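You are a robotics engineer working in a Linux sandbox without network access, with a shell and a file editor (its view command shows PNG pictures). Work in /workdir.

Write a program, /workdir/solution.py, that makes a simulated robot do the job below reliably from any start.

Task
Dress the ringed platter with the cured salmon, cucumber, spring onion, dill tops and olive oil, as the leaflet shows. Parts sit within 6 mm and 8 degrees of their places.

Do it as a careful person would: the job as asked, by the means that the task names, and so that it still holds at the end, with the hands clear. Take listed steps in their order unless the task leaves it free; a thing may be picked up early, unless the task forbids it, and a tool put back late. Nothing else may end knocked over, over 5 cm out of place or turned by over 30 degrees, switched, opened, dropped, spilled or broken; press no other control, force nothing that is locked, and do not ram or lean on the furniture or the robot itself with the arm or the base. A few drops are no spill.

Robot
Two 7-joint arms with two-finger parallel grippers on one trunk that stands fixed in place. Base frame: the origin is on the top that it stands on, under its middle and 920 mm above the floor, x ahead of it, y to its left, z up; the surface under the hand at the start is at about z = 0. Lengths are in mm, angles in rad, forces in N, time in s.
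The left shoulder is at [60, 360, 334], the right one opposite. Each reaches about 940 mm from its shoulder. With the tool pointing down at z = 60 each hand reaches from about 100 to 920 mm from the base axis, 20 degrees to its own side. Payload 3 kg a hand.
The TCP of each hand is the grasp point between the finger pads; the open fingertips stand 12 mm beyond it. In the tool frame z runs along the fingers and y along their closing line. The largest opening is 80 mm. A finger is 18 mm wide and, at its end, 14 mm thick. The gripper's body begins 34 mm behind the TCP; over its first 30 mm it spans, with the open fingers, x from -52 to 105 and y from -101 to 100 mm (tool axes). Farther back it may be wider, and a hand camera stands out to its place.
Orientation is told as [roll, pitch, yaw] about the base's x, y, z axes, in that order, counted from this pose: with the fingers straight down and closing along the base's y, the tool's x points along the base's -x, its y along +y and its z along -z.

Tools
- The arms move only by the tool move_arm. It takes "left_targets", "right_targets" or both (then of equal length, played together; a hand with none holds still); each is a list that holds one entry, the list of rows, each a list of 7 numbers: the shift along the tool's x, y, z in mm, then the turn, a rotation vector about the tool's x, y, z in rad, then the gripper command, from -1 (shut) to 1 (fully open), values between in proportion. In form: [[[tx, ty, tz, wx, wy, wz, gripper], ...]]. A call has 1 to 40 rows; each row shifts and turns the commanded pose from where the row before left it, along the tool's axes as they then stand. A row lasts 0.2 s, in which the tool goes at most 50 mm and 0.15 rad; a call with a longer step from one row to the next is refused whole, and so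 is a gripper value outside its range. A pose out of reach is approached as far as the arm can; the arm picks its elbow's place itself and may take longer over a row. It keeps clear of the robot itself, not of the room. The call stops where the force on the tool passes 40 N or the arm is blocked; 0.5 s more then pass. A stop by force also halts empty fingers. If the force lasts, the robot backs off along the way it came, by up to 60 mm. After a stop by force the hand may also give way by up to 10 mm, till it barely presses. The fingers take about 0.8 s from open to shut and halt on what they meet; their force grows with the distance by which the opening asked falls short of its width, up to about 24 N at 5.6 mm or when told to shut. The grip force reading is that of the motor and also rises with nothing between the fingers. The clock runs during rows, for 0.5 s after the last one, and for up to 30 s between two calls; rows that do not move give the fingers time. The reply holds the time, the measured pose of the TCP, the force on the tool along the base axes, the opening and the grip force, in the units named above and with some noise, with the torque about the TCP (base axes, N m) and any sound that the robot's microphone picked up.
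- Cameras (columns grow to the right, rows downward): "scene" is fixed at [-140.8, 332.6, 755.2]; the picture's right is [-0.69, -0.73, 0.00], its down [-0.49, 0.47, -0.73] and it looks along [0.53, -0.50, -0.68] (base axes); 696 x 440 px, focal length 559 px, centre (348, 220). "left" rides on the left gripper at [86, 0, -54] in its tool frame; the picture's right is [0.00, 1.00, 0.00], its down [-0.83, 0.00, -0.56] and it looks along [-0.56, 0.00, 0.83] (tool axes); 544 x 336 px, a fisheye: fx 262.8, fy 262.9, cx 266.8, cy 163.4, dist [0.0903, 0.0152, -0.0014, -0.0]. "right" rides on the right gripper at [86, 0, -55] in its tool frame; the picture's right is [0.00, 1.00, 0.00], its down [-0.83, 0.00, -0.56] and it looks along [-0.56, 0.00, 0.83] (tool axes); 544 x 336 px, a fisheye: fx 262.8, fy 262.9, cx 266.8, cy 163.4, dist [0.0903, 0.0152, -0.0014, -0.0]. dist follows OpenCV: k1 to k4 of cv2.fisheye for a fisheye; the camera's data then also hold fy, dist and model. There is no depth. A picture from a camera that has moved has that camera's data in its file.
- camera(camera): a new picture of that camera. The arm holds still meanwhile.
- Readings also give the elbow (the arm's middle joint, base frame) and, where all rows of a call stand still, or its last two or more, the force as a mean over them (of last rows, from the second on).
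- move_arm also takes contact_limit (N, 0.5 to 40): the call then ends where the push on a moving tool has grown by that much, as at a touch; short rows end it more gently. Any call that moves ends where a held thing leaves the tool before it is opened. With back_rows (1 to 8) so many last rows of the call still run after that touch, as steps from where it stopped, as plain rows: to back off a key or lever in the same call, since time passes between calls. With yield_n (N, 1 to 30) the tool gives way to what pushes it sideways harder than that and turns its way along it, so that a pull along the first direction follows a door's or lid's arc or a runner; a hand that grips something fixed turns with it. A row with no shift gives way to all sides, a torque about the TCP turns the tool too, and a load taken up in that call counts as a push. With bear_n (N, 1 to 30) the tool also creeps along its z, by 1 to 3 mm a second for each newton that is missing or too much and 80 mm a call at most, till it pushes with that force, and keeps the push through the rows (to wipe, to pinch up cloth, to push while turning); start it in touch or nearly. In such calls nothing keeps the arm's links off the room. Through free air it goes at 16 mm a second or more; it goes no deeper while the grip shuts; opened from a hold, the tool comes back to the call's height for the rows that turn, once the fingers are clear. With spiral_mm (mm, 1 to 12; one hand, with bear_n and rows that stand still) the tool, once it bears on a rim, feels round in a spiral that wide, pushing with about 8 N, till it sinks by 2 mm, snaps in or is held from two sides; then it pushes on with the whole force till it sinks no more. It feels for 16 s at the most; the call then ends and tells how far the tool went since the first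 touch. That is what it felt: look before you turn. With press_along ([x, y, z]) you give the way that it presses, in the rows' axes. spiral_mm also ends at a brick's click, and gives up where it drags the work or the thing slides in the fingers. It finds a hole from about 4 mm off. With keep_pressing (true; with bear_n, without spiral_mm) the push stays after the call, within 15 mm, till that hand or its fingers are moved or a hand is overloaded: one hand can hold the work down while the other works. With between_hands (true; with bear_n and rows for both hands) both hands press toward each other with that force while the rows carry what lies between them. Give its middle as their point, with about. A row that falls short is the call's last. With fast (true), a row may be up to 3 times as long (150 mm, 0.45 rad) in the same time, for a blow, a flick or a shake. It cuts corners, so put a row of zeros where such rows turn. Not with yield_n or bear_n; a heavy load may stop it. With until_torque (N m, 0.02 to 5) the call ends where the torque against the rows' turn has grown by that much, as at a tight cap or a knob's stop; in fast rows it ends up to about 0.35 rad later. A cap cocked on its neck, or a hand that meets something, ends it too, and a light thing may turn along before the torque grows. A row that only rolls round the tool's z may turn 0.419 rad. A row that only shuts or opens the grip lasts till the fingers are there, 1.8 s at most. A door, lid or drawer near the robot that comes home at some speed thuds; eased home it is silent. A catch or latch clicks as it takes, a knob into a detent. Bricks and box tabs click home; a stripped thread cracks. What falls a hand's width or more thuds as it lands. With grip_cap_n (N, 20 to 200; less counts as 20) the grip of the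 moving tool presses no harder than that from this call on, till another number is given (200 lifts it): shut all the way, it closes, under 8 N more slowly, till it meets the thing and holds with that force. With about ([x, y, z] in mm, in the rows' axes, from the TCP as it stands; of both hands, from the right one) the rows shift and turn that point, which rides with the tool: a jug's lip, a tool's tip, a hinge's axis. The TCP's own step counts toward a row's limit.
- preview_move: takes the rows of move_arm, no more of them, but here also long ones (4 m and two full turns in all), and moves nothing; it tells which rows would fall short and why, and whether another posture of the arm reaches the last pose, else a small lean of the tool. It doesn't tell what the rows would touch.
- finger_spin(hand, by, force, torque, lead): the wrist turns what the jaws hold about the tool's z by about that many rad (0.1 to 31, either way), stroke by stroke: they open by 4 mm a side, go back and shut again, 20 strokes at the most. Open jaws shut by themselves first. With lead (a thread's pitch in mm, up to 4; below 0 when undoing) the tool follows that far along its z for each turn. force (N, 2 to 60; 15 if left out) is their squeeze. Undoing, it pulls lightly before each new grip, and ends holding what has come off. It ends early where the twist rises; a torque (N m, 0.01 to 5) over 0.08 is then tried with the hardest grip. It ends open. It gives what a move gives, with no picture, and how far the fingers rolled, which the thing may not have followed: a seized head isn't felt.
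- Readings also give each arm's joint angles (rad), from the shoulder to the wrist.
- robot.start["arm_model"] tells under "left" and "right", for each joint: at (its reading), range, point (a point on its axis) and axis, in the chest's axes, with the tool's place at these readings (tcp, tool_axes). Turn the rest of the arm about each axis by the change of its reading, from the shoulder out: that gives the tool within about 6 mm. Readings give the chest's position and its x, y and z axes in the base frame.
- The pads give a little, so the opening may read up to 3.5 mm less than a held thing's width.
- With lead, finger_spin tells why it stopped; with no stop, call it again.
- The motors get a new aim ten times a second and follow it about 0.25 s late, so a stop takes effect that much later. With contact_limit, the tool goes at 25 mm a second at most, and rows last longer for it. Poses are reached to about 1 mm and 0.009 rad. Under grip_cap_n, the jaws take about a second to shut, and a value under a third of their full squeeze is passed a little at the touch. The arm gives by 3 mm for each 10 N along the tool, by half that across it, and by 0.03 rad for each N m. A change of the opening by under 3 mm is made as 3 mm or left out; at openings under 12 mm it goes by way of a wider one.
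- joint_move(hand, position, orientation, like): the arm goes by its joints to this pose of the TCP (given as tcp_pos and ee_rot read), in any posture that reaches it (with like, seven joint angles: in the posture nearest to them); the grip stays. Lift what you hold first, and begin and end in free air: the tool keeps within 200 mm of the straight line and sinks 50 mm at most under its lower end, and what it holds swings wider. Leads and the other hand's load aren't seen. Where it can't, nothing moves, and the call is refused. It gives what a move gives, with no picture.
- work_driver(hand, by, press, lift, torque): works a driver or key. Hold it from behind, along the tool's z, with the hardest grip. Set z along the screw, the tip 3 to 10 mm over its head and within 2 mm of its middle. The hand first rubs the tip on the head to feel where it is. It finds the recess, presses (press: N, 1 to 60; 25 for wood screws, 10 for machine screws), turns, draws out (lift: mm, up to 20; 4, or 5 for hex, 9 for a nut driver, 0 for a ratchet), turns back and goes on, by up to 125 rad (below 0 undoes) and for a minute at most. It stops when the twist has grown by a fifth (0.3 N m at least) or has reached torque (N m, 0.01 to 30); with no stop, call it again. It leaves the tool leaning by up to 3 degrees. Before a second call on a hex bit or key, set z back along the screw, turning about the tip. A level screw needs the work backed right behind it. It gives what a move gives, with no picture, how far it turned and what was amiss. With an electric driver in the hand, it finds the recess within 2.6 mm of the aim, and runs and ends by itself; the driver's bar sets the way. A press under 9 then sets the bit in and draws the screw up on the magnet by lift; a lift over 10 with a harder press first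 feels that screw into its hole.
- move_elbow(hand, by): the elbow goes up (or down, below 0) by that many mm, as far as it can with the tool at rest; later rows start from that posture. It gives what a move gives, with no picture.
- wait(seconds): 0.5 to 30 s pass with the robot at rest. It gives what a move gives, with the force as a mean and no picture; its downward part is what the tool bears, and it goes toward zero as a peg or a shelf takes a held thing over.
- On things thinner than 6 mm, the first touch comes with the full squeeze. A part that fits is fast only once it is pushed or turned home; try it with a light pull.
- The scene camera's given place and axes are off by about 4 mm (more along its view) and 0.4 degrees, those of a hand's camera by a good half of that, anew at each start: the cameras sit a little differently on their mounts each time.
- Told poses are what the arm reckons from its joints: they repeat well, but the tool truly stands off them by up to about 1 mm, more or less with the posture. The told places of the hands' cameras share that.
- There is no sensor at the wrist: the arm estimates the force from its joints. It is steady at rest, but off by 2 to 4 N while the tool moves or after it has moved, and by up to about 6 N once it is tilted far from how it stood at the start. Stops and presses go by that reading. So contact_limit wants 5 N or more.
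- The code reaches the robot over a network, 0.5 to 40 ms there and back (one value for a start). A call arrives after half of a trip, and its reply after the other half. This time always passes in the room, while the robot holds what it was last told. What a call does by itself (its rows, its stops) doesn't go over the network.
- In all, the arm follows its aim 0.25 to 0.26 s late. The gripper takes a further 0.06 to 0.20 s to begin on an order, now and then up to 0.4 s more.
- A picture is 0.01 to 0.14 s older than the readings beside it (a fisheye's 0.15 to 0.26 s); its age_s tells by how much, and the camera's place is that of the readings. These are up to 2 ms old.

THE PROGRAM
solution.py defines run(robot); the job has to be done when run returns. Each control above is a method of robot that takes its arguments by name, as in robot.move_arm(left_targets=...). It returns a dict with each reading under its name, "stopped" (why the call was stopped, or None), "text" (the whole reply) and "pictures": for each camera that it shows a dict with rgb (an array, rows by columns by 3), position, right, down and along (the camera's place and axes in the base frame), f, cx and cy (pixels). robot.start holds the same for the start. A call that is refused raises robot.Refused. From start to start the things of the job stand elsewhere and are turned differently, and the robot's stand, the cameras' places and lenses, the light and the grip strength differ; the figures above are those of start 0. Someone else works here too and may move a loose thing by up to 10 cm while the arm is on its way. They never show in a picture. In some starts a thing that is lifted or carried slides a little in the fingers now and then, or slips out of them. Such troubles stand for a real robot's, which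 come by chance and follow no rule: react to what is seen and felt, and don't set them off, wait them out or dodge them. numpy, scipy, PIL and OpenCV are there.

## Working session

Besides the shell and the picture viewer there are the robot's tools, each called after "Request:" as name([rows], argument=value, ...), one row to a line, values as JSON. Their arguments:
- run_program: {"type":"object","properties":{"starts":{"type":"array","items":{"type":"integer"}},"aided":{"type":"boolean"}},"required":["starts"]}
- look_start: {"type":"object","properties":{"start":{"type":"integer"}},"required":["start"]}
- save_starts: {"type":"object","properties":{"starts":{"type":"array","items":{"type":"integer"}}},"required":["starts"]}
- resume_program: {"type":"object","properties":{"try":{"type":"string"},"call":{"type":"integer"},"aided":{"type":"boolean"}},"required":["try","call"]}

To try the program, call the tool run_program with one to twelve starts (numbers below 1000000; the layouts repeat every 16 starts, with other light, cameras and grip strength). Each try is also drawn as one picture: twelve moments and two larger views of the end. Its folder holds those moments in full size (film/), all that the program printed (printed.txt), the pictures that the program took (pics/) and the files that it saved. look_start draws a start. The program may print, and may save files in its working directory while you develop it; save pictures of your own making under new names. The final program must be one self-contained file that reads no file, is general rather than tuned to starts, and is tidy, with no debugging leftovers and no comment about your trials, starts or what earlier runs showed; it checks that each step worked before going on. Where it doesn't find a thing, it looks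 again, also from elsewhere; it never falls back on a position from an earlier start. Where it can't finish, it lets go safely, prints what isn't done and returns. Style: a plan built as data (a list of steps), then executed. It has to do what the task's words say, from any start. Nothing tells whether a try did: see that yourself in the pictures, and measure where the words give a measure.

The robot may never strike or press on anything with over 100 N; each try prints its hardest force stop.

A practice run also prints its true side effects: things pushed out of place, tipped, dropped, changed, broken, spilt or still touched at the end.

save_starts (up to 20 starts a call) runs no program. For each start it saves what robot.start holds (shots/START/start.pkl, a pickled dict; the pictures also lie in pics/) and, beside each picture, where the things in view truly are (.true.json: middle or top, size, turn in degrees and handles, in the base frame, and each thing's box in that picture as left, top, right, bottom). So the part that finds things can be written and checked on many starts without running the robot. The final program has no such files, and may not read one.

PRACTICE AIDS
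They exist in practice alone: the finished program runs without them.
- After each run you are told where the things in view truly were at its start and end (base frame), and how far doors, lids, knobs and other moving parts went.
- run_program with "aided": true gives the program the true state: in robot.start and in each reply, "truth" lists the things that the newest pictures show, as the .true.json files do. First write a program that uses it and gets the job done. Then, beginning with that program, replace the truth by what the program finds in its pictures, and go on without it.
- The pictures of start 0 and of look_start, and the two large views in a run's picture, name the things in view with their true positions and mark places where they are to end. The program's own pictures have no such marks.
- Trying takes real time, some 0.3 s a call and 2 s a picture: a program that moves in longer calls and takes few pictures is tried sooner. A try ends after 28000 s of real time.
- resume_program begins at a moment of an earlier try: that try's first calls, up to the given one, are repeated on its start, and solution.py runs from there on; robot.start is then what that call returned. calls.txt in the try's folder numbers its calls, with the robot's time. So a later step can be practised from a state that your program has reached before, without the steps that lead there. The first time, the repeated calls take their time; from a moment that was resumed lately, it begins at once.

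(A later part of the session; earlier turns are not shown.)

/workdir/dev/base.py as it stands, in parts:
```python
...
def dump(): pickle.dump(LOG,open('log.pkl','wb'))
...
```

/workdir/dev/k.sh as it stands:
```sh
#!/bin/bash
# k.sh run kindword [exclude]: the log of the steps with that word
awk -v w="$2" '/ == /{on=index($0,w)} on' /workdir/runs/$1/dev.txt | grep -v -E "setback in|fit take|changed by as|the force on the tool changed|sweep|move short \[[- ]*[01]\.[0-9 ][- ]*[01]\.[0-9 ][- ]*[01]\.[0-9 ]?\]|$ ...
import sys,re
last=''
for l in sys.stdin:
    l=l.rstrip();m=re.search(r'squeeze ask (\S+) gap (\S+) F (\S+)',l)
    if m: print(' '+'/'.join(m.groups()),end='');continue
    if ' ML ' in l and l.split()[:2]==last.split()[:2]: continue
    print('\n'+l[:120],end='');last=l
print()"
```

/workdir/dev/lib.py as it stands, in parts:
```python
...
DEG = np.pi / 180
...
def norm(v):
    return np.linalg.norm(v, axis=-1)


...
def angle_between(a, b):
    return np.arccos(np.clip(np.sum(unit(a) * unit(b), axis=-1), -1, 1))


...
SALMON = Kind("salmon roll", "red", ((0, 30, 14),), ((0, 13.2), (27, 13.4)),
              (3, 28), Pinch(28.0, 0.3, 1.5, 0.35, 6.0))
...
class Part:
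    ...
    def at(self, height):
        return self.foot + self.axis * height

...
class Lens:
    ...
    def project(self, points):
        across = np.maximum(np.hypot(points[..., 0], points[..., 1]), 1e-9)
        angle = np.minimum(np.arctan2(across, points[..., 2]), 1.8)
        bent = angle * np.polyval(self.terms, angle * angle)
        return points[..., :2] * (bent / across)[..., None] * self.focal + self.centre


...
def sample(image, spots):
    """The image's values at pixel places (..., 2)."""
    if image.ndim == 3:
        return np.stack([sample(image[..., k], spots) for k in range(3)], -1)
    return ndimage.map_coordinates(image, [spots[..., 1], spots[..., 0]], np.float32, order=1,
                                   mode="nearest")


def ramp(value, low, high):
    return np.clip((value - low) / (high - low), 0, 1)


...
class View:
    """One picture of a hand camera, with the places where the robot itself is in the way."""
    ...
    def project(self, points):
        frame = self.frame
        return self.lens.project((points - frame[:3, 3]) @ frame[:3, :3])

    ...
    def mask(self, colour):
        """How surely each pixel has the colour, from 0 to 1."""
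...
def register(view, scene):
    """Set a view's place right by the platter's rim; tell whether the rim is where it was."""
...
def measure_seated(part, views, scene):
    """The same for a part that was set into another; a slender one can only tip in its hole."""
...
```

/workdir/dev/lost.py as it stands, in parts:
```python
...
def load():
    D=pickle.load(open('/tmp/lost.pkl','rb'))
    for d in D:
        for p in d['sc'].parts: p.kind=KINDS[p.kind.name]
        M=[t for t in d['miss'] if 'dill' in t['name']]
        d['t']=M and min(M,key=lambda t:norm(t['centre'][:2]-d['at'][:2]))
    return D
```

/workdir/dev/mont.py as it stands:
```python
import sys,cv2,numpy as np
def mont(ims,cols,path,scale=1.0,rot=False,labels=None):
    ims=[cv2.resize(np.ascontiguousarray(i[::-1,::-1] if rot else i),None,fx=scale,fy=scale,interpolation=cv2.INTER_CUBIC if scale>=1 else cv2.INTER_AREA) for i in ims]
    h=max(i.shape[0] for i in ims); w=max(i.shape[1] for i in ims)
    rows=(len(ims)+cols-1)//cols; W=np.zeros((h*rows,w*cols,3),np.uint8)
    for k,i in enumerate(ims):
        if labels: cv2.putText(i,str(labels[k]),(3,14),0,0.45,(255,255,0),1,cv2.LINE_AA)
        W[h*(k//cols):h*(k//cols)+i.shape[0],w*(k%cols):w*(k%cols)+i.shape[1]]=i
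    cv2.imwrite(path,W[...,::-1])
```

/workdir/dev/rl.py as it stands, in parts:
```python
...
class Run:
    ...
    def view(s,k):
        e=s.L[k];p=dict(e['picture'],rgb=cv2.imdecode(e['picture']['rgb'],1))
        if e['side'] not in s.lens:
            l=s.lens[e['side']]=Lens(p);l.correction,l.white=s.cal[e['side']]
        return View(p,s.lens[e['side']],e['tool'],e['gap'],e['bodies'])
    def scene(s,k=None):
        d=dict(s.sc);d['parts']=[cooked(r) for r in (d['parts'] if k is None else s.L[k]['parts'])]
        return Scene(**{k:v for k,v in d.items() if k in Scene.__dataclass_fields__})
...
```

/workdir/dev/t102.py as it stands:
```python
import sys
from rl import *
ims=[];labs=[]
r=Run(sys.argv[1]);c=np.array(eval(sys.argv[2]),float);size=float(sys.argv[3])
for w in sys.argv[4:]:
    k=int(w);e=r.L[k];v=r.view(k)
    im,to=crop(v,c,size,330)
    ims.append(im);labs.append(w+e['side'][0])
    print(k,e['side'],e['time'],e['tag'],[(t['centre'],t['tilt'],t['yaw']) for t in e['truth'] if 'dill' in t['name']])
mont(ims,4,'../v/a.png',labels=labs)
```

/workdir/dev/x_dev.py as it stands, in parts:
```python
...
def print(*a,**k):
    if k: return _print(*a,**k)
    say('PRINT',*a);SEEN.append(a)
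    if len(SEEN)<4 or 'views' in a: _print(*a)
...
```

```bash
cd /workdir/dev; ./k.sh 069_start262 "dill top on ring 5" | cut -c1-200; ./k.sh 069_start262 "dill top on ring 1" | cut -c1-170;  python3 t102.py 069_start262 "(314,-209,52)" 48 289 290 291 292 293 294 295 296 297 298 299 300 | cut -c1-120 | head -2
```

```text
v272 == the dill top on ring 5
v275 MS [-1.5 1. -0. ] 0 deg a0.54 roll [317.8 -377.5 34. ] t0
v278 inspect top [543.1 -262.4 32.7] t144
v278 plan right StopoverFalse cost 13.5 lean 38 axis -114 h 4 off 8 w 4.0
v279 fit grip moved [1. 1.9 0. ] 0 deg a0.22 top [544.2 -260.5 32.7] t144 3.4/3.7/2.7
v279 release right side -30 gap 3.7 stem y -0.0 belly 95 spin []
v282 inspect top [417.6 -571.5 7.9] t81
v282 plan right Seat cost 5.8 lean 27 axis -54 h 61 off 4 w 32.8
v283 fit grip moved [0.6 -0.3 0. ] 0 deg a0.98 top [418.2 -571.8 7.9] t81 31.8/31.9/0.1 31.2/31.0/0.1 30.7/31.0/0.1 30.1/29.9/0.0 29.6/29.9/0.1 29.0/29.0/0.0 28.4/28.6/2.0 28.0/28.4/1.9 27.6/28.2/2.7
v285 ML [-0.3 -0.6 -0.9] 3 deg a0.83 top [499.7 -319.8 185.1] t3
v289 release right side -19 gap 27.9 stem y -0.3 belly 177 spin []
v292 MS [-1.9 -2.6 0. ] 0 deg a0.69 roll [315.4 -380.9 34. ] t0
v292 after m9.1 dir -111 spin []
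v292 plan left NoneType cost 0.3 lean -19 axis -18 h 58 off 0 w 32.8 31.8/31.9/0.1 31.2/31.0/0.1 30.7/31.0/0.0 30.1/29.9/0.1 29.6/29.9/0.0 29.0/29.0/0.1 28.4/28.4/0.1 27.9/27.3/4.9
v292 move short [3. 6.5 -1.8] F 2.0
v292 move short [1.5 9.1 1.3] F 0.0
v292 move short [1.5 9.6 1.5] F 0.0
v295 MS [-1.9 -1. 0. ] 0 deg a0.69 roll [313.4 -381.9 34. ] t0
v295 after m9.1 dir -117 spin []
v295 plan left NoneType cost 0.3 lean 20 axis 18 h 58 off 0 w 32.8 31.8/31.9/0.0 31.2/31.0/0.1 30.7/31.0/0.0 30.1/29.9/0.0 29.6/29.9/0.0 29.0/29.0/0.0 28.4/27.9/0.0 27.9/27.9/0.1 27.3/27.5/1.1 26.9/24
v295 move short [2. 7.9 -1.1] F 2.2
v295 move short [0.6 9. 1.6] F 2.2
v295 move short [1.7 9.3 1.9] F 1.8
v298 MS [1. 0.7 0. ] 0 deg a0.74 roll [314.4 -381.2 34. ] t0
v298 after m9.1 dir -139 spin []
v298 plan left NoneType cost 0.2 lean 17 axis 12 h 58 off 0 w 32.8 31.8/31.9/0.1 31.2/30.8/0.0 30.7/30.8/0.0 30.1/29.9/0.2 29.6/29.9/0.0 29.0/28.8/0.1 28.4/28.8/0.1 27.9/27.9/0.0 27.3/27.3/1.1 26.9/26
v298 move short [0.7 3.5 -0.3] F 5.0
v298 move short [-0.1 4.8 2.5] F 5.0
v298 move short [-0.8 4.9 0.8] F 5.2
v301 MS [-3.2 0.8 -0. ] 0 deg a0.67 roll [311.3 -380.4 34. ] t0
v301 after m9.1 dir -168 spin []
v301 PRINT May still lean: the dill top on ring 5
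v304 PRINT 304 views 2242 s

v177 == the dill top on ring 1
v180 MS [-0.2 -1.3 -0. ] 0 deg a0.53 roll [419.3 -319.1 33.9] t0
v183 inspect top [525.1 -268.5 8.6] t78
v183 plan right StopoverFalse cost 9.8 lean 24 axis 96 h 58 off 4 w 34.8
v184 fit grip moved [-0.2 0.1 0. ] 0 deg a0.98 top [524.9 -268.4 8.6] t78 32.7/33.0/0.1 32.1/31.9/0.1 31.6/31.9/0.1 31.0/30.8/0.0 30.4/29.9/0.1 29.9/29.9/0.0 29.3/28.8/0.
v184 release right side 90 gap 26.4 stem y 0.0 belly 45 spin []
v187 inspect top [411.8 -572.3 8.9] t79
v187 plan right Seat cost 4.0 lean 25 axis -54 h 61 off 4 w 32.8
v188 fit grip moved [0.3 -0.4 0. ] 0 deg a0.98 top [412.1 -572.7 8.9] t79 31.8/31.5/0.2 31.2/31.5/0.0 30.7/30.8/0.8 30.3/30.6/3.0
v189 GONE top [499.8 -320. 186. ] t0 has_grip
v189 P ring 1: it has slipped out of the fingers
v189 == the dill top on ring 1
v190 GONE top [499.8 -320. 186. ] t0 has_grip
v190 P ring 1: it has slipped out of the fingers
v191 GONE top [499.8 -320. 186. ] t0 has_grip
v194 MS [0.6 -0.3 0. ] 0 deg a0.60 roll [421.4 -319.5 33.9] t0
v194 after m-1.0 dir -170 spin []
v198 search [499.8 -320. 186. ] 16 top [484.3 -387.5 30.4] t153
v198 == the dill top on ring 1
v201 MS [-2.2 0.6 -0. ] 0 deg a0.53 roll [419.2 -318.8 33.9] t0
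v204 inspect top [484.7 -387.6 30. ] t154
v204 plan right StopoverFalse cost 14.6 lean 24 axis -132 h 54 off 5 w 34.8
v205 fit grip moved [0.2 -0.4 0. ] 0 deg a0.56 top [485. -388. 30.] t154 32.7/33.0/0.0 32.1/31.9/0.1 31.6/31.9/0.0 31.0/31.0/0.1 30.4/29.9/0.1 29.9/29.9/0.1 29.3/29.0/0.1
v205 STOP joint_move ght hand): the held thing left the tool; the commanded pose is n
v206 GONE top [486.2 -338.1 96.9] t148 has_grip
v206 P ring 1: the right arm stopped (right hand): the held thing left the tool; the commanded pose is now the measured 
v207 GONE top [486.2 -338.1 96.9] t148 has_grip
v210 MS [0.6 -0.6 0. ] 0 deg a0.63 roll [421.5 -319.4 33.9] t0
v210 after m-1.0 dir -50 spin []
v214 search [486.2 -338.1 96.9] 16 top [489.4 -363.8 7.4] t81
v214 == the dill top on ring 1
v217 MS [-2.3 0.7 -0. ] 0 deg a0.56 roll [419.2 -318.7 33.9] t0
v220 inspect top [489.5 -364. 8. ] t79
v220 plan right StopoverFalse cost 7.8 lean 11 axis 90 h 28 off 9 w 4.0
v221 fit grip moved [-0.6 0.4 0. ] 0 deg a0.97 top [489. -363.6 8. ] t79 3.4/3.3/1.9
v221 release right side 150 gap 3.3 stem y 0.1 belly 1 spin []
v224 inspect top [411.4 -572.8 7.9] t80
v224 plan right Seat cost 4.5 lean 26 axis -54 h 61 off 4 w 32.8
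v225 fit grip moved [0.1 -0.2 0. ] 0 deg a0.99 top [411.4 -573. 7.9] t80 31.8/31.9/0.0 31.2/31.0/0.0 30.7/31.0/0.0 30.1/29.9/0.1 29.6/29.9/0.1 29.0/29.3/1.0 28.6/28.6/1.6
v226 GONE top [499.9 -319.5 186. ] t0 has_grip
v226 P ring 1: it has slipped out of the fingers
v227 GONE top [499.9 -319.5 186. ] t0 has_grip
v230 MS [1.4 -0.4 0. ] 0 deg a0.61 roll [421.8 -319.4 33.9] t0
v230 after m-1.0 dir -170 spin []
v234 search [499.9 -319.5 186. ] 16 top [539.1 -259.2 30.8] t154
v234 == the dill top on ring 1
v237 MS [-2.4 0.9 -0. ] 0 deg a0.55 roll [419.4 -318.5 33.9] t0
v240 inspect top [539.1 -259.4 30.7] t154
v240 P ring 1: no hand can take the dill top where it is
v240 == the dill top on ring 1
v243 MS [-0.9 -0.1 -0. ] 0 deg a0.53 roll [419.7 -318.8 33.9] t0
v246 inspect top [425.7 -143.8 9.1] t79
v246 plan right Seat cost 4.2 lean 25 axis -54 h 58 off 4 w 32.8
v247 fit grip moved [0.5 -0. -0. ] 0 deg a0.97 top [426.1 -143.9 9.1] t79 31.8/31.9/0.0 31.2/31.2/0.3 30.7/30.8/2.5 30.3/30.6/2.1 29.9/30.4/2.8
v249 ML [-0.6 -0.8 -0.3] 1 deg a0.77 top [498.7 -320.6 185.9] t1
v253 release right side -21 gap 30.4 stem y 1.3 belly -179 spin []
v256 MS [-0.6 -0.4 0. ] 0 deg a0.63 roll [420.1 -319.5 33.9] t0
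v256 after m0.0 dir 170 spin []
289 right 1941.4 ['views_of_planted', 'views_round', 'views_of'] []
290 right 1945.1 ['views_of_planted', 'views_round', 'views_of'] []
```

```bash
cd /workdir/dev; python3 t102.py 069_start262 "(314,-380,56)" 42 289 290 291 292 293 294 295 296 297 298 299 300 | cut -c1-120 | head -1; grep -n "v29[25] " ../runs/069_start262/dev.txt | grep -v squeeze | cut -c1-200; cat src/20_chain.py
```

```text
289 right 1941.4 ['views_of_planted', 'views_round', 'views_of'] []
327:  1952 v292  fit measure_seated moved [-1.9 -2.6  0. ] 0 deg a0.69 roll [ 315.4 -380.9   34. ] t0 
328:  1952 v292 after m9.1 dir -111 spin []
329:  1952 v292 plan left NoneType cost 0.3 lean -19 axis -18 h 58 off 0 w 32.8
338:  1983 v292 move short [ 3.   6.5 -1.8] F 2.0
339:  1986 v292 move short [1.5 9.1 1.3] F 0.0
340:  1987 v292 move short [1.5 9.6 1.5] F 0.0
341:  2030 v295  fit measure_seated moved [-1.9 -1.   0. ] 0 deg a0.69 roll [ 313.4 -381.9   34. ] t0 
342:  2030 v295 after m9.1 dir -117 spin []
343:  2030 v295 plan left NoneType cost 0.3 lean 20 axis 18 h 58 off 0 w 32.8
344:  2048 v295 move short [-0.4 -0.9  0.8] F 0.0
364:  2088 v295 move short [ 2.   7.9 -1.1] F 2.2
365:  2090 v295 move short [0.6 9.  1.6] F 2.2
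366:  2091 v295 move short [1.7 9.3 1.9] F 1.8
# ---------------------------------------------------------------- the robot's body

STRETCHED = np.array([0, 0, 0, 0, 0, np.pi, 0])

# Capsules of each link of the right arm, stretched upward, measured from its shoulder.
LINK_CAPSULES = [
    [((0, 0, -334), (0, 0, -260), 72), ((-95, 40, -334), (-95, -40, -334), 60),
     ((-45, 38, -300), (-45, -38, -300), 55)],
    [((0, 0, -220), (0, 0, -150), 58), ((0, 0, -150), (0, -70, 0), 57),
     ((0, -82, 0), (0, 0, 0), 58)],
    [((0, 0, 0), (0, 82, 0), 58), ((0, 70, 0), (0, 0, 150), 57)],
    [((0, 0, 190), (0, 0, 245), 57), ((0, 0, 245), (82, 60, 316), 56)],
    [((82, 0, 316), (82, -62, 316), 55), ((82, -60, 316), (0, 0, 395), 55)],
    [((0, 0, 400), (0, 0, 480), 57), ((0, 30, 510), (0, 85, 600), 38),
     ((0, 85, 600), (0, 90, 680), 38), ((0, 80, 700), (0, 0, 700), 50)],
    [((0, 0, 700), (88, 0, 700), 48), ((88, 0, 738), (88, 0, 670), 46)],
    [((88, 0, 660), (88, 0, 620), 45)],
]
# Capsules of the right hand in its tool frame: body, wrist handle, camera, bracket, cable.
HAND_CAPSULES = [
    ((0, -78, -56), (0, 78, -56), 26), ((0, -78, -84), (0, 78, -84), 28),
    ((0, -25, -122), (0, -62, -122), 27), ((90, -6, -61), (90, 6, -61), 22),
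    ((30, 0, -104), (76, 0, -72), 16), ((-37, 0, -50), (-37, 0, -100), 16),
]
# Sections of a finger: z in the tool frame, half its width, its thickness.
FINGER_SECTIONS = [(12, 9, 14), (5, 9, 15), (-3, 9, 16), (-11, 10, 22), (-20, 10, 27),
                   (-30, 10, 28)]
FINGER = np.array([(x * half, y * thick, z) for z, half, thick in FINGER_SECTIONS
                   for x in (-1, 0, 1) for y in (0, 0.5, 1)])
MAST = beads([((-85, 0, 0), (-95, 0, 1000), 48), ((-60, 0, 120), (40, 0, 120), 52),
              ((0, 0, 0), (0, 0, 60), 60)])


def finger_points(gap):
    """Points that fill the two fingers, in the tool frame."""
    points = FINGER + [0, gap / 2, 0]
    return np.vstack([points, points * [1, -1, 1]])


class Chain:
    """Kinematics and bulk of one arm. Methods take many postures or poses at once."""

    def __init__(self, model, chest):
        self.low, self.high = np.array(model["range"]).T
        self.axes, self.points = unit(model["axis"]), np.array(model["point"]) + chest
        self.rest = np.array(model["at"])
        axes = Rotation.from_matrix(np.array(model["tool_axes"]).T).as_matrix()
        links = self.links(STRETCHED)
        self.axes = (links[:7, :3, :3] @ self.axes[..., None])[..., 0].round()
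        self.points = carried(links[:7], self.points[:, None])[:, 0]
        self.tool = links[7] @ pose(np.array(model["tcp"]) + chest, axes)
        self.rest = STRETCHED
        self.signs = self.axes.sum(1)
        self.shoulder = self.points[0]
        mirror = np.array([1, -np.sign(self.shoulder[1]), 1, 1])
        groups = [beads(group) * mirror + [*self.shoulder, 0] for group in LINK_CAPSULES]
        self.hand = beads(HAND_CAPSULES) * mirror
        fingers = [((0, -26, 2), (0, 26, 2), 13), ((0, -40, -20), (0, 40, -20), 14)]
        hand = beads(HAND_CAPSULES + fingers) * mirror
        groups.append(np.c_[carried(self.tool, hand[:, :3]), hand[:, 3]])
        self.groups = groups
        self.owner = np.concatenate([[k] * len(group) for k, group in enumerate(groups)])
        self.radii = np.concatenate(groups)[:, 3]

    def joint(self, k, angle):
        rotation = turn(self.axes[k], angle - self.rest[k])
        return pose(self.points[k] - rotation @ self.points[k], rotation)

    def links(self, q):
        frames = [np.broadcast_to(np.eye(4), q.shape[:-1] + (4, 4))]
        for k in range(7):
            frames.append(frames[-1] @ self.joint(k, q[..., k]))
        return np.stack(frames, -3)

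    def tool_pose(self, q):
        return self.links(q)[..., 7, :, :] @ self.tool

    def balls(self, q):
        links = self.links(q)
        return np.concatenate([carried(links[..., min(k, 7), :, :], group[:, :3])
                               for k, group in enumerate(self.groups)], -2)

    def leeway(self, q):
        """How far the joint nearest to an end of its range is from it."""
        return np.minimum(q - self.low, self.high - q).min(-1)

    def own_gap(self, balls):
        """The least gap between links of this arm that can meet."""
        gaps = []
        for near, far in ((self.owner <= 2, self.owner >= 5), (self.owner == 5, self.owner == 8)):
            gaps.append(ball_gap(balls[..., near, :], self.radii[near],
                                 balls[..., far, :], self.radii[far]))
        return np.minimum(gaps[0], gaps[1] + 15)

    def postures(self, targets):
        """All postures that reach each target, for a range of the last joint's angle.

        Returns the postures and, for each, the number of its target.
        """
        shoulder, elbow, wrist = self.shoulder, self.points[3], self.points[4]
        q7 = np.linspace(self.low[6] + 0.1, self.high[6] - 0.1, 72)
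        link6 = targets[:, None] @ inverse(self.tool) @ inverse(self.joint(6, q7))
        seen = carried(inverse(link6), shoulder[None])[..., 0, :] - wrist
        upper, lower = shoulder - elbow, wrist - elbow
        cosine = (upper @ upper + lower @ lower - norm(seen) ** 2) / (2 * norm(upper) * norm(lower))
        q4 = 2 * np.pi - angle_between(upper, lower) - np.arccos(np.clip(cosine, -1, 1))
        wanted = carried(self.joint(3, -q4), shoulder[None])[..., 0, :] - wrist
        ratio = wanted[..., 2] / np.maximum(np.hypot(seen[..., 0], seen[..., 2]), 1e-9)
        reached = (np.abs(cosine) < 0.985) & (np.abs(ratio) < 1)
        found = []
        for bend in (-1, 1):
            a6 = bend * np.arccos(np.clip(ratio, -1, 1)) - np.arctan2(seen[..., 0], seen[..., 2])
            r6 = turn(self.axes[5], a6)
            bent = (r6 @ seen[..., None])[..., 0]
            a5 = np.arctan2(wanted[..., 1], wanted[..., 0]) - np.arctan2(bent[..., 1], bent[..., 0])
            r = link6[..., :3, :3] @ np.swapaxes(turn(self.axes[3], q4) @ turn(UP, a5) @ r6, -1, -2)
            for way in (-1, 1):
                found.append(np.stack([
                    self.signs[0] * np.arctan2(way * r[..., 1, 2], way * r[..., 0, 2]),
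                    way * np.arccos(np.clip(r[..., 2, 2], -1, 1)),
                    self.signs[2] * np.arctan2(way * r[..., 2, 1], -way * r[..., 2, 0]),
                    q4, self.signs[4] * a5, a6 + np.pi, q7 + 0 * q4], -1))
        middle = (self.low + self.high) / 2
        q = (np.stack(found, 2) - middle + np.pi) % (2 * np.pi) - np.pi + middle
        valid = reached[..., None] & (self.leeway(q) > 0.04)
        return q[valid], np.nonzero(valid)[0]

    def follow(self, q, shift, steps):
        """The postures on a straight move of the tool, by the least motion of the joints.

        Returns them as (n, steps + 1, 7), and whether each move stays within reach.
        """
        start = self.tool_pose(q)
        track, good = [q], np.ones(len(q), bool)
        for k in range(1, steps + 1):
            aim = shifted(start, shift * k / steps)
            for _ in range(3):
                links = self.links(q)
                tool = links[:, 7] @ self.tool
                axes = (links[:, :7, :3, :3] @ self.axes[..., None])[..., 0]
                arms = tool[:, None, :3, 3] - carried(links[:, :7], self.points[:, None])[:, :, 0]
                columns = np.concatenate([np.cross(axes, arms) / 1000, axes], -1)
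                twist = np.cross(tool[:, :3, :3], aim[:, :3, :3], axis=1).sum(-1) / 2
                error = np.concatenate([(aim - tool)[:, :3, 3] / 1000, twist], -1)
                square = np.swapaxes(columns, 1, 2) @ columns + 1e-5 * np.eye(6)
                q = q + (columns @ np.linalg.solve(square, error[..., None]))[..., 0]
            rate = np.abs(q - track[-1]).max(-1) * steps / np.maximum(norm(shift), 1)
            good &= (norm(error) < 1e-3) & (self.leeway(q) > 0.04) & (rate < 0.014)
            track.append(q)
        return np.stack(track, 1), good
```

View /workdir/v/a.png

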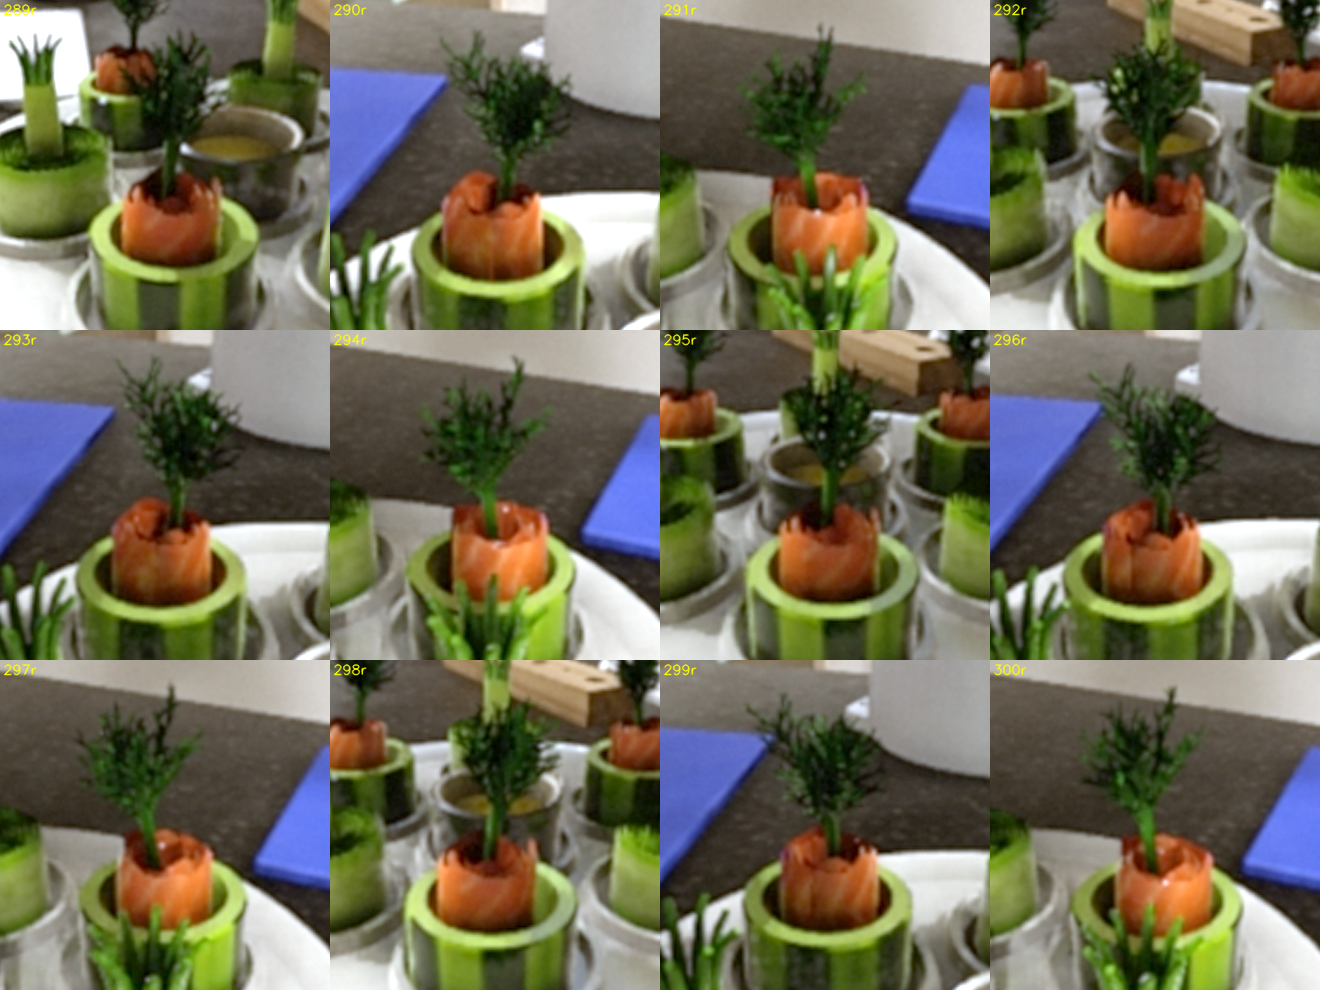

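```bash
cd /workdir/dev; cat topmap.py | head -30; grep -l "heads.pkl\|tops.pkl" *.py; sed -n '/def mask/,/def unexplained/p' src/40_view.py; sed -n 1,45p src/40_view.py; ls -la heads.pkl tops.pkl; for r in 057 058 060 062 067 068; do ls -d ../runs/${r}_* | wc -l; done; df -h /workdir | tail -1
```

```text
from lib import *
def topmap(sc,c,half=150,n=360,tools=(),opening=50,chain=None):
    a,b=np.meshgrid(np.linspace(half,-half,n),np.linspace(half,-half,n))
    im=np.zeros((n,n,3),np.uint8)+30
    for z,col in ((4,(70,70,70)),(11,(60,130,60)),(19,(130,130,60)),(40,(170,100,60)),(100,(200,60,60)),(170,(240,120,120))):
        p=np.stack([c[0]+b,c[1]+a,0*a+z],-1);im[sc.distance(p)<0]=col
    def to(p): return np.stack([(c[1]-p[...,1]+half),(c[0]-p[...,0]+half)],-1)*(n-1)/(2*half)
    for t in tools:
        for q in to(carried(t,finger_points(opening))): cv2.circle(im,tuple(q.round().astype(int).tolist()),1,(255,255,255),-1)
        for q,r in zip(to(carried(t,chain.hand[:,:3])),chain.hand[:,3]): cv2.circle(im,tuple(q.round().astype(int).tolist()),int(r*n/2/half),(120,120,255),1)
    return im,to
t110.py
t111.py
t114.py
t115.py
t116.py
    def mask(self, colour):
        """How surely each pixel has the colour, from 0 to 1."""
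        if colour not in self.masks:
            smooth = cv2.GaussianBlur(self.rgb.astype(np.float32), (0, 0), 0.8)
            r, g, b = np.moveaxis(smooth * (100 / self.lens.white), -1, 0)
            self.masks[colour] = COLOURS[colour](r, g, b).astype(np.float32)
        return self.masks[colour]


def consensus(views, points, image_of, prior=0.0):
    """The mean, over the views that show each point, of an image made from each view."""
    total, weight = np.zeros(points.shape[:-1]), np.full(points.shape[:-1], prior + 1e-6)
    for view in views:
        spots = view.project(points)
        shown = view.shows(points, spots)
        total += shown * sample(image_of(view), spots)
        weight += shown
    return total / weight


def coloured(views, points, colour):
    return consensus(views, points, lambda view: view.mask(colour))
# ---------------------------------------------------------------- pictures


class Lens:
    """A hand camera: its fisheye, its white, and how it sits against where it is said to sit."""

    def __init__(self, picture):
        self.focal = np.array([picture["f"], picture["fy"]])
        self.centre = np.array([picture["cx"], picture["cy"]])
        self.terms = [*picture["dist"][::-1], 1.0]
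        self.correction = np.eye(4)
        self.white = None

    def project(self, points):
        across = np.maximum(np.hypot(points[..., 0], points[..., 1]), 1e-9)
        angle = np.minimum(np.arctan2(across, points[..., 2]), 1.8)
        bent = angle * np.polyval(self.terms, angle * angle)
        return points[..., :2] * (bent / across)[..., None] * self.focal + self.centre


def camera_pose(picture):
    axes = np.array([picture["right"], picture["down"], picture["along"]]).T
    return pose(picture["position"], Rotation.from_matrix(axes).as_matrix())


def sample(image, spots):
    """The image's values at pixel places (..., 2)."""
    if image.ndim == 3:
        return np.stack([sample(image[..., k], spots) for k in range(3)], -1)
    return ndimage.map_coordinates(image, [spots[..., 1], spots[..., 0]], np.float32, order=1,
                                   mode="nearest")


def ramp(value, low, high):
    return np.clip((value - low) / (high - low), 0, 1)


def between(value, low, high, soft):
    return ramp(np.minimum(value - low, high - value), -soft, soft)


# Tests on red, green and blue, which are scaled so that the platter has 100 of each.
COLOURS = {
    "green": lambda r, g, b: ramp((1.15 * g - r - 0.15 * b - 0.6) / (g + 4), 0.02, 0.1) * (b < g),
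    "stalk": lambda r, g, b: ramp(g / (r + 0.5), 0.9, 0.96)
-rw-r--r-- 1 agent agent 293371705 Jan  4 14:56 heads.pkl
-rw-r--r-- 1 agent agent 258203831 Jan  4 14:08 tops.pkl
12
12
10
6
12
12
/dev/vda        252G   36G   46G  44% /
```

```bash
cd /workdir/dev; for f in t114.py t115.py t116.py t117.py; do echo "## $f"; cat $f; done; sed -n 45,120p src/40_view.py
```

```text
## t114.py
"cache the heads as the show views see them"
from rl import *
from multiprocessing import Pool
from types import SimpleNamespace as NS
def one(d):
    out=[]
    try: r=Run(d.split('/')[-1])
    except Exception: return out
    L=r.L
    for k,e in enumerate(L[:-1]):
        a=e['arms'][e['side']]
        if 'show_load' in e['tag'][-2:] and 'has_grip' not in e['tag'] and a['load'] and L[k+1]['side']!=e['side'] and e['truth']:
            vs=[r.view(k),r.view(k+1)];arm=NS(tool=a['tool'],load=cooked(a['load']));Cook.measure_load(NS(scene=r.scene(k)),arm,vs)
            q=arm.load.moved(a['tool']);t=r.truth(k,q) or r.truth(k+1,q)
            if not t: continue
            y=unit(np.cross(q.axis,np.cross(a['tool'][:3,1],q.axis)));x=np.cross(y,q.axis)
            ims=[];cen=[]
            for v in vs:
                u=unit(np.cross(q.axis,v.eye-q.at(58)));g=np.mgrid[36:80:.25,-24:24.1:.25]
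                P=q.foot+g[0][...,None]*q.axis+g[1][...,None]*u
                ims.append(dict(rgb=sample(v.rgb,v.project(P))*100/v.lens.white,shown=v.shows(P),u=np.array([u@x,u@y])))
            h=heading(t['yaw']*DEG)
            out.append(dict(run=d.split('/')[-1].replace('_start',''),k=k,ims=ims,yaw=np.degrees(np.arctan2(h@y,h@x)),gap=a['gap'],sy=arm.load.at(58)[1],T=t['tilt'],h=-arm.load.foot@arm.load.axis,ax=arm.load.axis))
    return out
D=[d for d in sorted(glob.glob('/workdir/runs/*')) if d.split('/')[-1][:3]>='052']
with Pool(2) as P: R=sum(P.map(one,D),[])
pickle.dump(R,open('heads.pkl','wb'));Y=np.array([r['yaw'] for r in R]);m=np.median(Y);print(len(R),m)
N=[r for r in R if abs(r['yaw']-m)<20]
print(np.percentile([(r['gap'],r['sy'],r['ax'][1]/DEG) for r in N],[0,1,5,50,95,99,100],axis=0).T)
for r in sorted(R,key=lambda r:(r['yaw']-m+180)%360):
    if abs(r['yaw']-m)>=20: print(r['run'],r['k'],'spin %.0f gap %.1f sy %.1f ay %.0f h %.0f T%d'%((r['yaw']-m+180)%360-180,r['gap'],r['sy'],r['ax'][1]/DEG,r['h'],r['T']))
## t115.py
from rl import *
R=pickle.load(open('heads.pkl','rb'));Y=np.array([r['yaw'] for r in R]);sp=np.abs(Y-29)>=20
ims=[];labs=[]
for want in (0,0,0,0,-56,-124,55,67,156,175):
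    r=min((r for r in R if r['run']+str(r['k']) not in labs and not any(l.startswith(r['run']) for l in labs)),key=lambda r:abs((r['yaw']-29-want+180)%360-180))
    for i in r['ims']:
        im=np.clip(i['rgb']*2.4,0,255)*np.where(i['shown'],1,.6)[...,None];im=cv2.resize(im[::-1].astype(np.uint8),(260,237));im[::6,130]=(255,0,255);ims.append(im);labs.append(r['run']+' %d'%want)
mont(ims[::2][:5]+ims[1::2][:5]+ims[::2][5:]+ims[1::2][5:],5,'../v/a.png',labels=labs[::2][:5]+labs[1::2][:5]+labs[::2][5:]+labs[1::2][5:])
print(np.mean([r['ims'][1]['shown'][60:130,40:150].mean() for r in R]),np.percentile([np.abs(r['ims'][1]['u']) for r in R],[5,50,95],axis=0))
## t116.py
from rl import *
R=pickle.load(open('heads.pkl','rb'));Y=np.array([r['yaw'] for r in R])-30
X=np.array([(r['gap'],r['sy'],r['ax'][1]/DEG) for r in R])
H=np.array([(29.8, 0.9, 2, 0), (29.9, -1.1, -2, 175), (28.0, 2.4, 1, -120), (25.0, -0.5, 18, -55), (27.0, -3.0, 2, 65), (24.5, 0.0, -14, 150), (28.3, -1.2, -2, 155)])
g=H[norm((H[:,:3]-X[:,None])/(1,.5,6)).argmin(1),3];e=np.abs((g-Y+180)%360-180)
print(len(R),(e>30).sum(),'before',(np.abs((Y+180)%360-180)>30).sum())
for i in np.flatnonzero(e>30): print(R[i]['run'],Y[i].round(),g[i],X[i])
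## t117.py
from rl import *
from multiprocessing import Pool
from types import SimpleNamespace as NS
def one(d):
    out=[]
    try: r=Run(d.split('/')[-1])
    except Exception: return out
    L=r.L
    for k,e in enumerate(L[:-1]):
        a=e['arms'][e['side']]
        if 'show_load' in e['tag'][-2:] and 'has_grip' not in e['tag'] and a['load'] and L[k+1]['side']!=e['side']:
            vs=[r.view(k),r.view(k+1)];arm=NS(tool=a['tool'],load=cooked(a['load']));arm.load.belly=unit(np.cross([0,1,0],arm.load.axis))
            ok=Cook.measure_load(NS(scene=r.scene(k)),arm,vs);b=arm.load.belly;arm.load.belly=belly_in_hand(arm.load,a['gap'])
            q=arm.load.moved(a['tool']);t=r.truth(k,q) or r.truth(k+1,q)
            out.append((d.split('/')[-1],k,ok,a['gap'],round(q.tilt/DEG),t and t['tilt'],round(angle_between(heading(t['yaw']*DEG),bushy_side(q)*[1,1,0])/DEG) if t else -round(angle_between(b,arm.load.belly)/DEG)))
    return out
D=[d for d in sorted(glob.glob('/workdir/runs/*')) if d.split('/')[-1][:3]>='052']
with Pool(2) as P: R=sum(P.map(one,D),[])
print(len(R))
for r in R:
    if (not r[2] or abs(r[6])>30 or r[5] is not None and abs(r[5]-r[4])>2) and not r[0].startswith('059'): print(*r)
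    "stalk": lambda r, g, b: ramp(g / (r + 0.5), 0.9, 0.96)
    * between(b / (g + 0.5), 0.2, 0.95, 0.05),
    "leaf": lambda r, g, b: ramp((g - 1.6 * r + 0.45 * b) / (g + 3), -0.02, 0.12) * (b < 0.9 * g)
    * ramp(r, 40, 25),
    "dill": lambda r, g, b: ramp((g - 1.6 * r + 0.45 * b) / (g + 3), 0.12, 0.26) * (b < 0.9 * g),
    "red": lambda r, g, b: ramp((r - 1.55 * g) / (r + 5), 0.02, 0.16),
    "yellow": lambda r, g, b: between((r - 1.5) / (g + 0.5), 0.96, 1.27, 0.04)
    * ramp((b + 1) / (g + 0.5), 0.44, 0.3),
    "wood": lambda r, g, b: between(r / (g + 0.5), 1.14, 1.5, 0.04)
    * between(b / (g + 0.5), 0.35, 0.9, 0.05) * ramp(g, 16, 26),
    "pale": lambda r, g, b: between(b / (r + 0.5), 0.75, 1.35, 0.06) * ramp(g, 25, 40),
    "white": lambda r, g, b: between(b / (r + 0.5), 0.8, 1.3, 0.06) * ramp(g, 50, 66),
    "grey": lambda r, g, b: between(b / (r + 0.5), 0.65, 1.4, 0.06) * ramp(g, 66, 50)
    * (1 - COLOURS["green"](r, g, b)),
    "blue": lambda r, g, b: ramp(b / (g + 3), 1.2, 1.6),
    "dark": lambda r, g, b: ramp(np.maximum(r, b), 32, 22) * (1 - COLOURS["green"](r, g, b)),
}


class View:
    """One picture of a hand camera, with the places where the robot itself is in the way."""

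    def __init__(self, picture, lens, tool, gap, bodies):
        self.rgb, self.lens = np.asarray(picture["rgb"]), lens
        self.told = camera_pose(picture)
        self.masks = {}
        self.clear_depth = np.full(self.rgb.shape[:2], 5000, np.float32)
        hand = np.split(finger_points(gap), 2)
        hand += [np.array([(x, y + d, z) for x in (-20, 24) for d in (0, 20) for z in (-34, -50)])
                 for y in range(-100, 100, 20)]
        for ball in sorted(bodies, key=lambda ball: -norm(ball[:3] - self.eye)):
            sight = ball[:3] - self.eye
            if angle_between(sight, self.told[:3, 2]) < 1.3:
                self.cover(carried(pose(ball[:3], swing(UP, sight)), circle(ball[3], 0, 16)),
                           norm(sight))
        for points in hand:
            self.cover(carried(tool, points), 0, margin=9)
        self.clear_depth[[0, 1, -2, -1]] = self.clear_depth[:, [0, 1, -2, -1]] = 0

    def cover(self, points, depth, margin=0):
        hull = cv2.convexHull(self.project(points).round().astype(np.int32))
        cv2.fillConvexPoly(self.clear_depth, hull, float(depth))
        cv2.polylines(self.clear_depth, [hull], True, float(depth), 2 * margin + 1)

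    @property
    def frame(self):
        return self.told @ self.lens.correction

    @property
    def eye(self):
        return self.frame[:3, 3]

    def project(self, points):
        frame = self.frame
        return self.lens.project((points - frame[:3, 3]) @ frame[:3, :3])

    def shows(self, points, spots=None):
        """Whether each point is in the picture and not behind the robot."""
        spots = self.project(points) if spots is None else spots
        index = np.clip(spots.round().astype(int), 0, np.array(self.rgb.shape[1::-1]) - 1)
        return self.clear_depth[index[..., 1], index[..., 0]] > norm(points - self.eye)

    def unexplained(self, scene, but=()):
        """An image that is 0 where the leaflet or a known part shows, and 1 elsewhere."""
        image = np.ones(self.rgb.shape[:2], np.uint8)
        cv2.fillPoly(image, [self.project(scene.leaflet_outline()).astype(np.int32)], 0)
        for part in set(scene.parts) - set(but):
            for low, high, radius in part.kind.bulk:
                points = np.vstack([circle(radius + 3, h, 16) for h in (low - 2, high + 3)])
                spots = self.project(carried(part.frame, points))
                if angle_between(part.middle - self.eye, self.told[:3, 2]) < 1.3:
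                    cv2.fillConvexPoly(image, cv2.convexHull(spots.round().astype(np.int32)), 0)
        return image

    def pixel_size(self, point):
        return norm(point - self.eye) / self.lens.focal[0]
```

```bash
cd /workdir/dev; cat > t120.py <<'E'
"cache the hulls of planted dills"
from rl import *
import re
from multiprocessing import Pool
G=np.stack(np.mgrid[-28:29,-28:29,30:80],-1)
def one(d):
    out=[]
    try: r=Run(d.split('/')[-1])
    except Exception: return out
    L=r.L;k=0
    while k<len(L)-2:
        if all('views_of_planted' in L[k+j]['tag'] for j in range(3)):
            vs=[r.view(k+j) for j in range(3)];sc=r.scene(k)
            for v in vs: register(v,sc)
            rolls=[p for p in sc.parts if p.kind is SALMON and p.step]
            if not rolls: k+=3;continue
            roll=min(rolls,key=lambda p:sum(angle_between(p.at(34)-v.eye,v.told[:3,2]) for v in vs))
            measure_seated(roll,vs,sc)
            T=[t for j in range(3) for t in L[k+j]['truth'] if 'dill' in t['name'] and norm((t['centre']-roll.foot)[:2])<15 and t['centre'][2]>50]
            S=[t for j in range(3) for t in L[k+j]['truth'] if 'salmon' in t['name'] and norm((t['centre']-roll.foot)[:2])<15]
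            ims=[]
            for v in vs:
                c=v.project(roll.at(52)[None])[0].round().astype(int);o=c-80
                rgb=np.pad(v.rgb,((80,80),(80,80),(0,0)))[max(c[1],0):c[1]+160,max(c[0],0):c[0]+160]
                ims.append(dict(rgb=rgb,o=o,frame=v.frame,lens=v.lens))
            out.append(dict(run=d.split('/')[-1].replace('_start',''),k=k,ims=ims,foot=roll.foot,T=T[0] if T else None,S=S[0] if S else None,parts=[(p.kind.name,p.foot,p.axis) for p in sc.parts]))
            k+=3
        else: k+=1
    return out
D=[d for d in sorted(glob.glob('/workdir/runs/*')) if d.split('/')[-1][:3]>='052']
with Pool(2) as P: R=sum(P.map(one,D),[])
pickle.dump(R,open('planted.pkl','wb'));print(len(R),sum(r['T'] is not None for r in R))
import collections;print(collections.Counter(r['T']['tilt'] for r in R if r['T']));print([r['T'] for r in R if r['T']][:3])
E
export OMP_NUM_THREADS=1; time python3 t120.py; rm tops.pkl
```

```text
967 800
Counter({9: 285, 8: 148, 3: 68, 2: 66, 7: 58, 4: 56, 6: 50, 5: 40, 1: 29})
[{'name': 'dill top', 'centre': [422.0, -119.0, 54.0], 'size': [30.0, 32.0, 72.0], 'yaw': 179.0, 'tilt': 8, 'foot_top_z': [16.0, 92.0]}, {'name': 'dill top', 'centre': [420.0, -115.0, 54.0], 'size': [30.0, 32.0, 72.0], 'yaw': 174.0, 'tilt': 9, 'foot_top_z': [15.0, 92.0]}, {'name': 'dill top', 'centre': [418.0, -115.0, 54.0], 'size': [30.0, 32.0, 72.0], 'yaw': 175.0, 'tilt': 8, 'foot_top_z': [15.0, 92.0]}]
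real	1m2.655s
user	1m59.013s
sys	0m3.054s
```

```bash
cd /workdir/dev; cat > t121.py <<'E'
from rl import *
from multiprocessing import Pool
R=pickle.load(open('planted.pkl','rb'))
class PV(View):
    def __init__(s,i): s.rgb,s.lens,s.masks,s.o,s.f=i['rgb'],i['lens'],{},i['o'],i['frame']
    frame=property(lambda s:s.f)
    def project(s,p): return View.project(s,p)-s.o
G=np.stack(np.mgrid[-26:27,-26:27,30:80],-1)
def hull(r):
    vs=[PV(i) for i in r['ims']]
    return (np.prod([sample(v.mask('leaf'),v.project(r['foot']+G)) for v in vs],0)*255).astype(np.uint8)
if __name__=='__main__':
    with Pool(2) as P: H=np.array(P.map(hull,R))
    np.save('hulls.npy',H)
E
export OMP_NUM_THREADS=1; time python3 t121.py; cat > t122.py <<'E'
from t121 import *
H=np.load('hulls.npy');I=[i for i,r in enumerate(R) if r['T']];T=np.array([R[i]['T']['tilt'] for i in I]);Y=np.exp(1j*DEG*np.array([R[i]['T']['yaw'] for i in I]))
Z=G[...,0,0]+1j*G[...,0,1];H=H[I]
M=H.sum((1,2))/255;C=np.einsum('nxyz,xy->nz',H,Z)/255
def band(a,b): return C[:,a-30:b-30].sum(1)/(M[:,a-30:b-30].sum(1)+1)
head=band(44,66);flag=np.abs(head-4.2*Y)>4.3
for t in range(1,10): print(t,(T==t).sum(),'flagged',flag[T==t].mean().round(2))
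up=T<=3
for a in range(30,78,4):
    c=band(a,a+4)/Y;print(a,'mass',np.percentile(M[:,a-30:a-26].sum(1),[5,50,95]).round(),'mean',np.round(c[up].mean(),1),'sd',np.abs(c[up]-c[up].mean()).std().round(1),'rel head',np.round((c-head/Y)[up].mean(),1),np.sqrt(np.var((c-head/Y)[up])).round(1))
ims=[]
A=np.mean([ndimage.rotate(ndimage.shift(H[i].astype(np.float32),(-head[i].real,-head[i].imag,0),order=1),-np.angle(Y[i],deg=1),(0,1),reshape=False,order=1) for i in np.flatnonzero(up)],0)
for z in range(0,48,2): ims.append(cv2.resize(np.dstack([A[...,z:z+2].mean(-1)]*3).astype(np.uint8),(159,159)))
mont(ims,8,'../v/a.png',labels=[str(z+30) for z in range(0,48,2)])
E
python3 t122.py
```

```text
1 29 flagged 0.0
2 66 flagged 0.0
3 68 flagged 0.03
4 56 flagged 0.11
5 40 flagged 0.35
6 50 flagged 0.48
7 58 flagged 0.67
8 148 flagged 0.78
9 285 flagged 0.79
30 mass [0. 0. 1.] mean (0.3+0j) sd 0.5 rel head (-3.8-0.5j) 2.1
34 mass [ 0.  2. 12.] mean (1.3+0.1j) sd 0.5 rel head (-2.7-0.4j) 2.1
38 mass [ 0. 12. 34.] mean (2.5+0.3j) sd 0.6 rel head (-1.5-0.2j) 1.9
42 mass [  5.  47. 123.] mean (3.4+0.9j) sd 0.9 rel head (-0.6+0.3j) 1.9
46 mass [ 77. 227. 397.] mean (4.2+1j) sd 1.0 rel head (0.2+0.5j) 2.0
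50 mass [193. 450. 756.] mean (4.3+0.6j) sd 1.0 rel head (0.3+0j) 1.2
54 mass [190. 475. 870.] mean (4+0.2j) sd 1.1 rel head (-0-0.4j) 1.1
58 mass [ 86. 285. 731.] mean (3.6+0.6j) sd 1.5 rel head (-0.4+0.1j) 2.3
62 mass [  5.  54. 273.] mean (2.8+0.8j) sd 2.2 rel head (-1.3+0.2j) 3.3
66 mass [ 0.  0. 22.] mean (1-1.7j) sd 3.2 rel head (-3-2.2j) 4.6
70 mass [0. 0. 0.] mean (0.3-0.5j) sd 2.4 rel head (-3.8-1.1j) 3.2
74 mass [0. 0. 0.] mean -0j sd 0.7 rel head (-4-0.6j) 2.2
real	0m14.064s
user	0m26.421s
sys	0m0.696s
```

View /workdir/v/a.png

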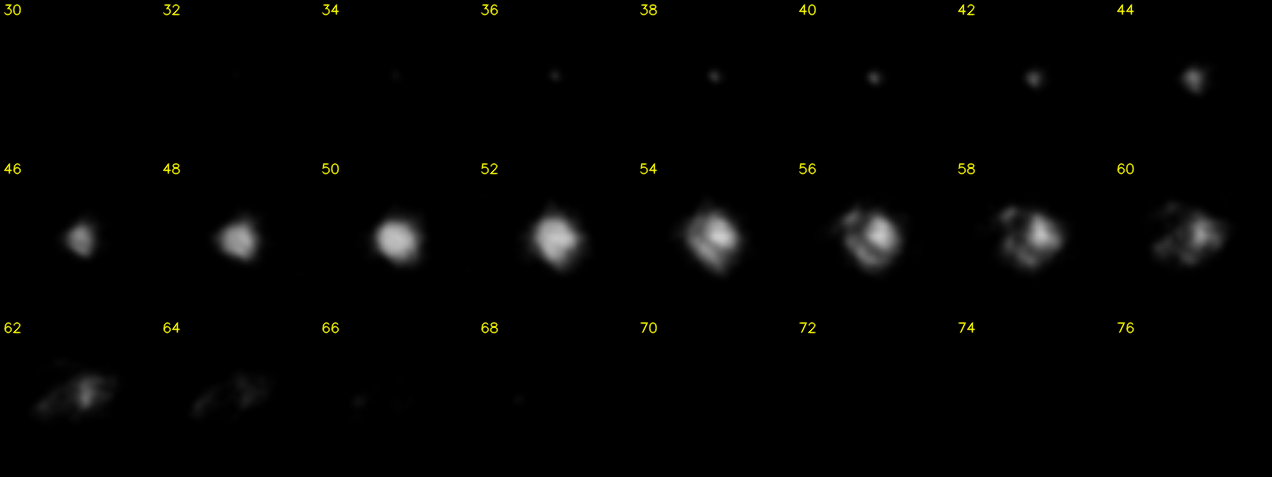

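```bash
cd /workdir/dev; cat > t123.py <<'E'
from t121 import *
def chans(v,s=.7): return np.moveaxis(cv2.GaussianBlur(v.rgb.astype(np.float32),(0,0),s)*(100/v.lens.white).astype(np.float32),-1,0)
def f1(v):
    r,g,b=chans(v);return ramp(np.log((g+3)/(r+3)),.05,.5)*ramp(r,45,15)*(b<g)
def f2(v):
    r,g,b=chans(v);x=np.log(g+4)-1.3*np.log(r+4)-.15*np.log(b+4);return ramp(x,-1.5,-.6)
if __name__=='__main__':
    ims=[];rs=np.random.default_rng(1)
    for i in rs.choice(len(R),12):
        v=PV(R[i]['ims'][rs.integers(3)])
        for a in (np.clip(v.rgb*(240/v.lens.white),0,255),v.mask('leaf')*255,f1(v)*255,f2(v)*255):
            a=a[35:135,30:130];a=a if a.ndim==3 else np.dstack([a]*3);ims.append(cv2.resize(a.astype(np.uint8),(165,165)))
    mont(ims,8,'../v/a.png')
E
python3 t123.py
```

```text
(no output)
```

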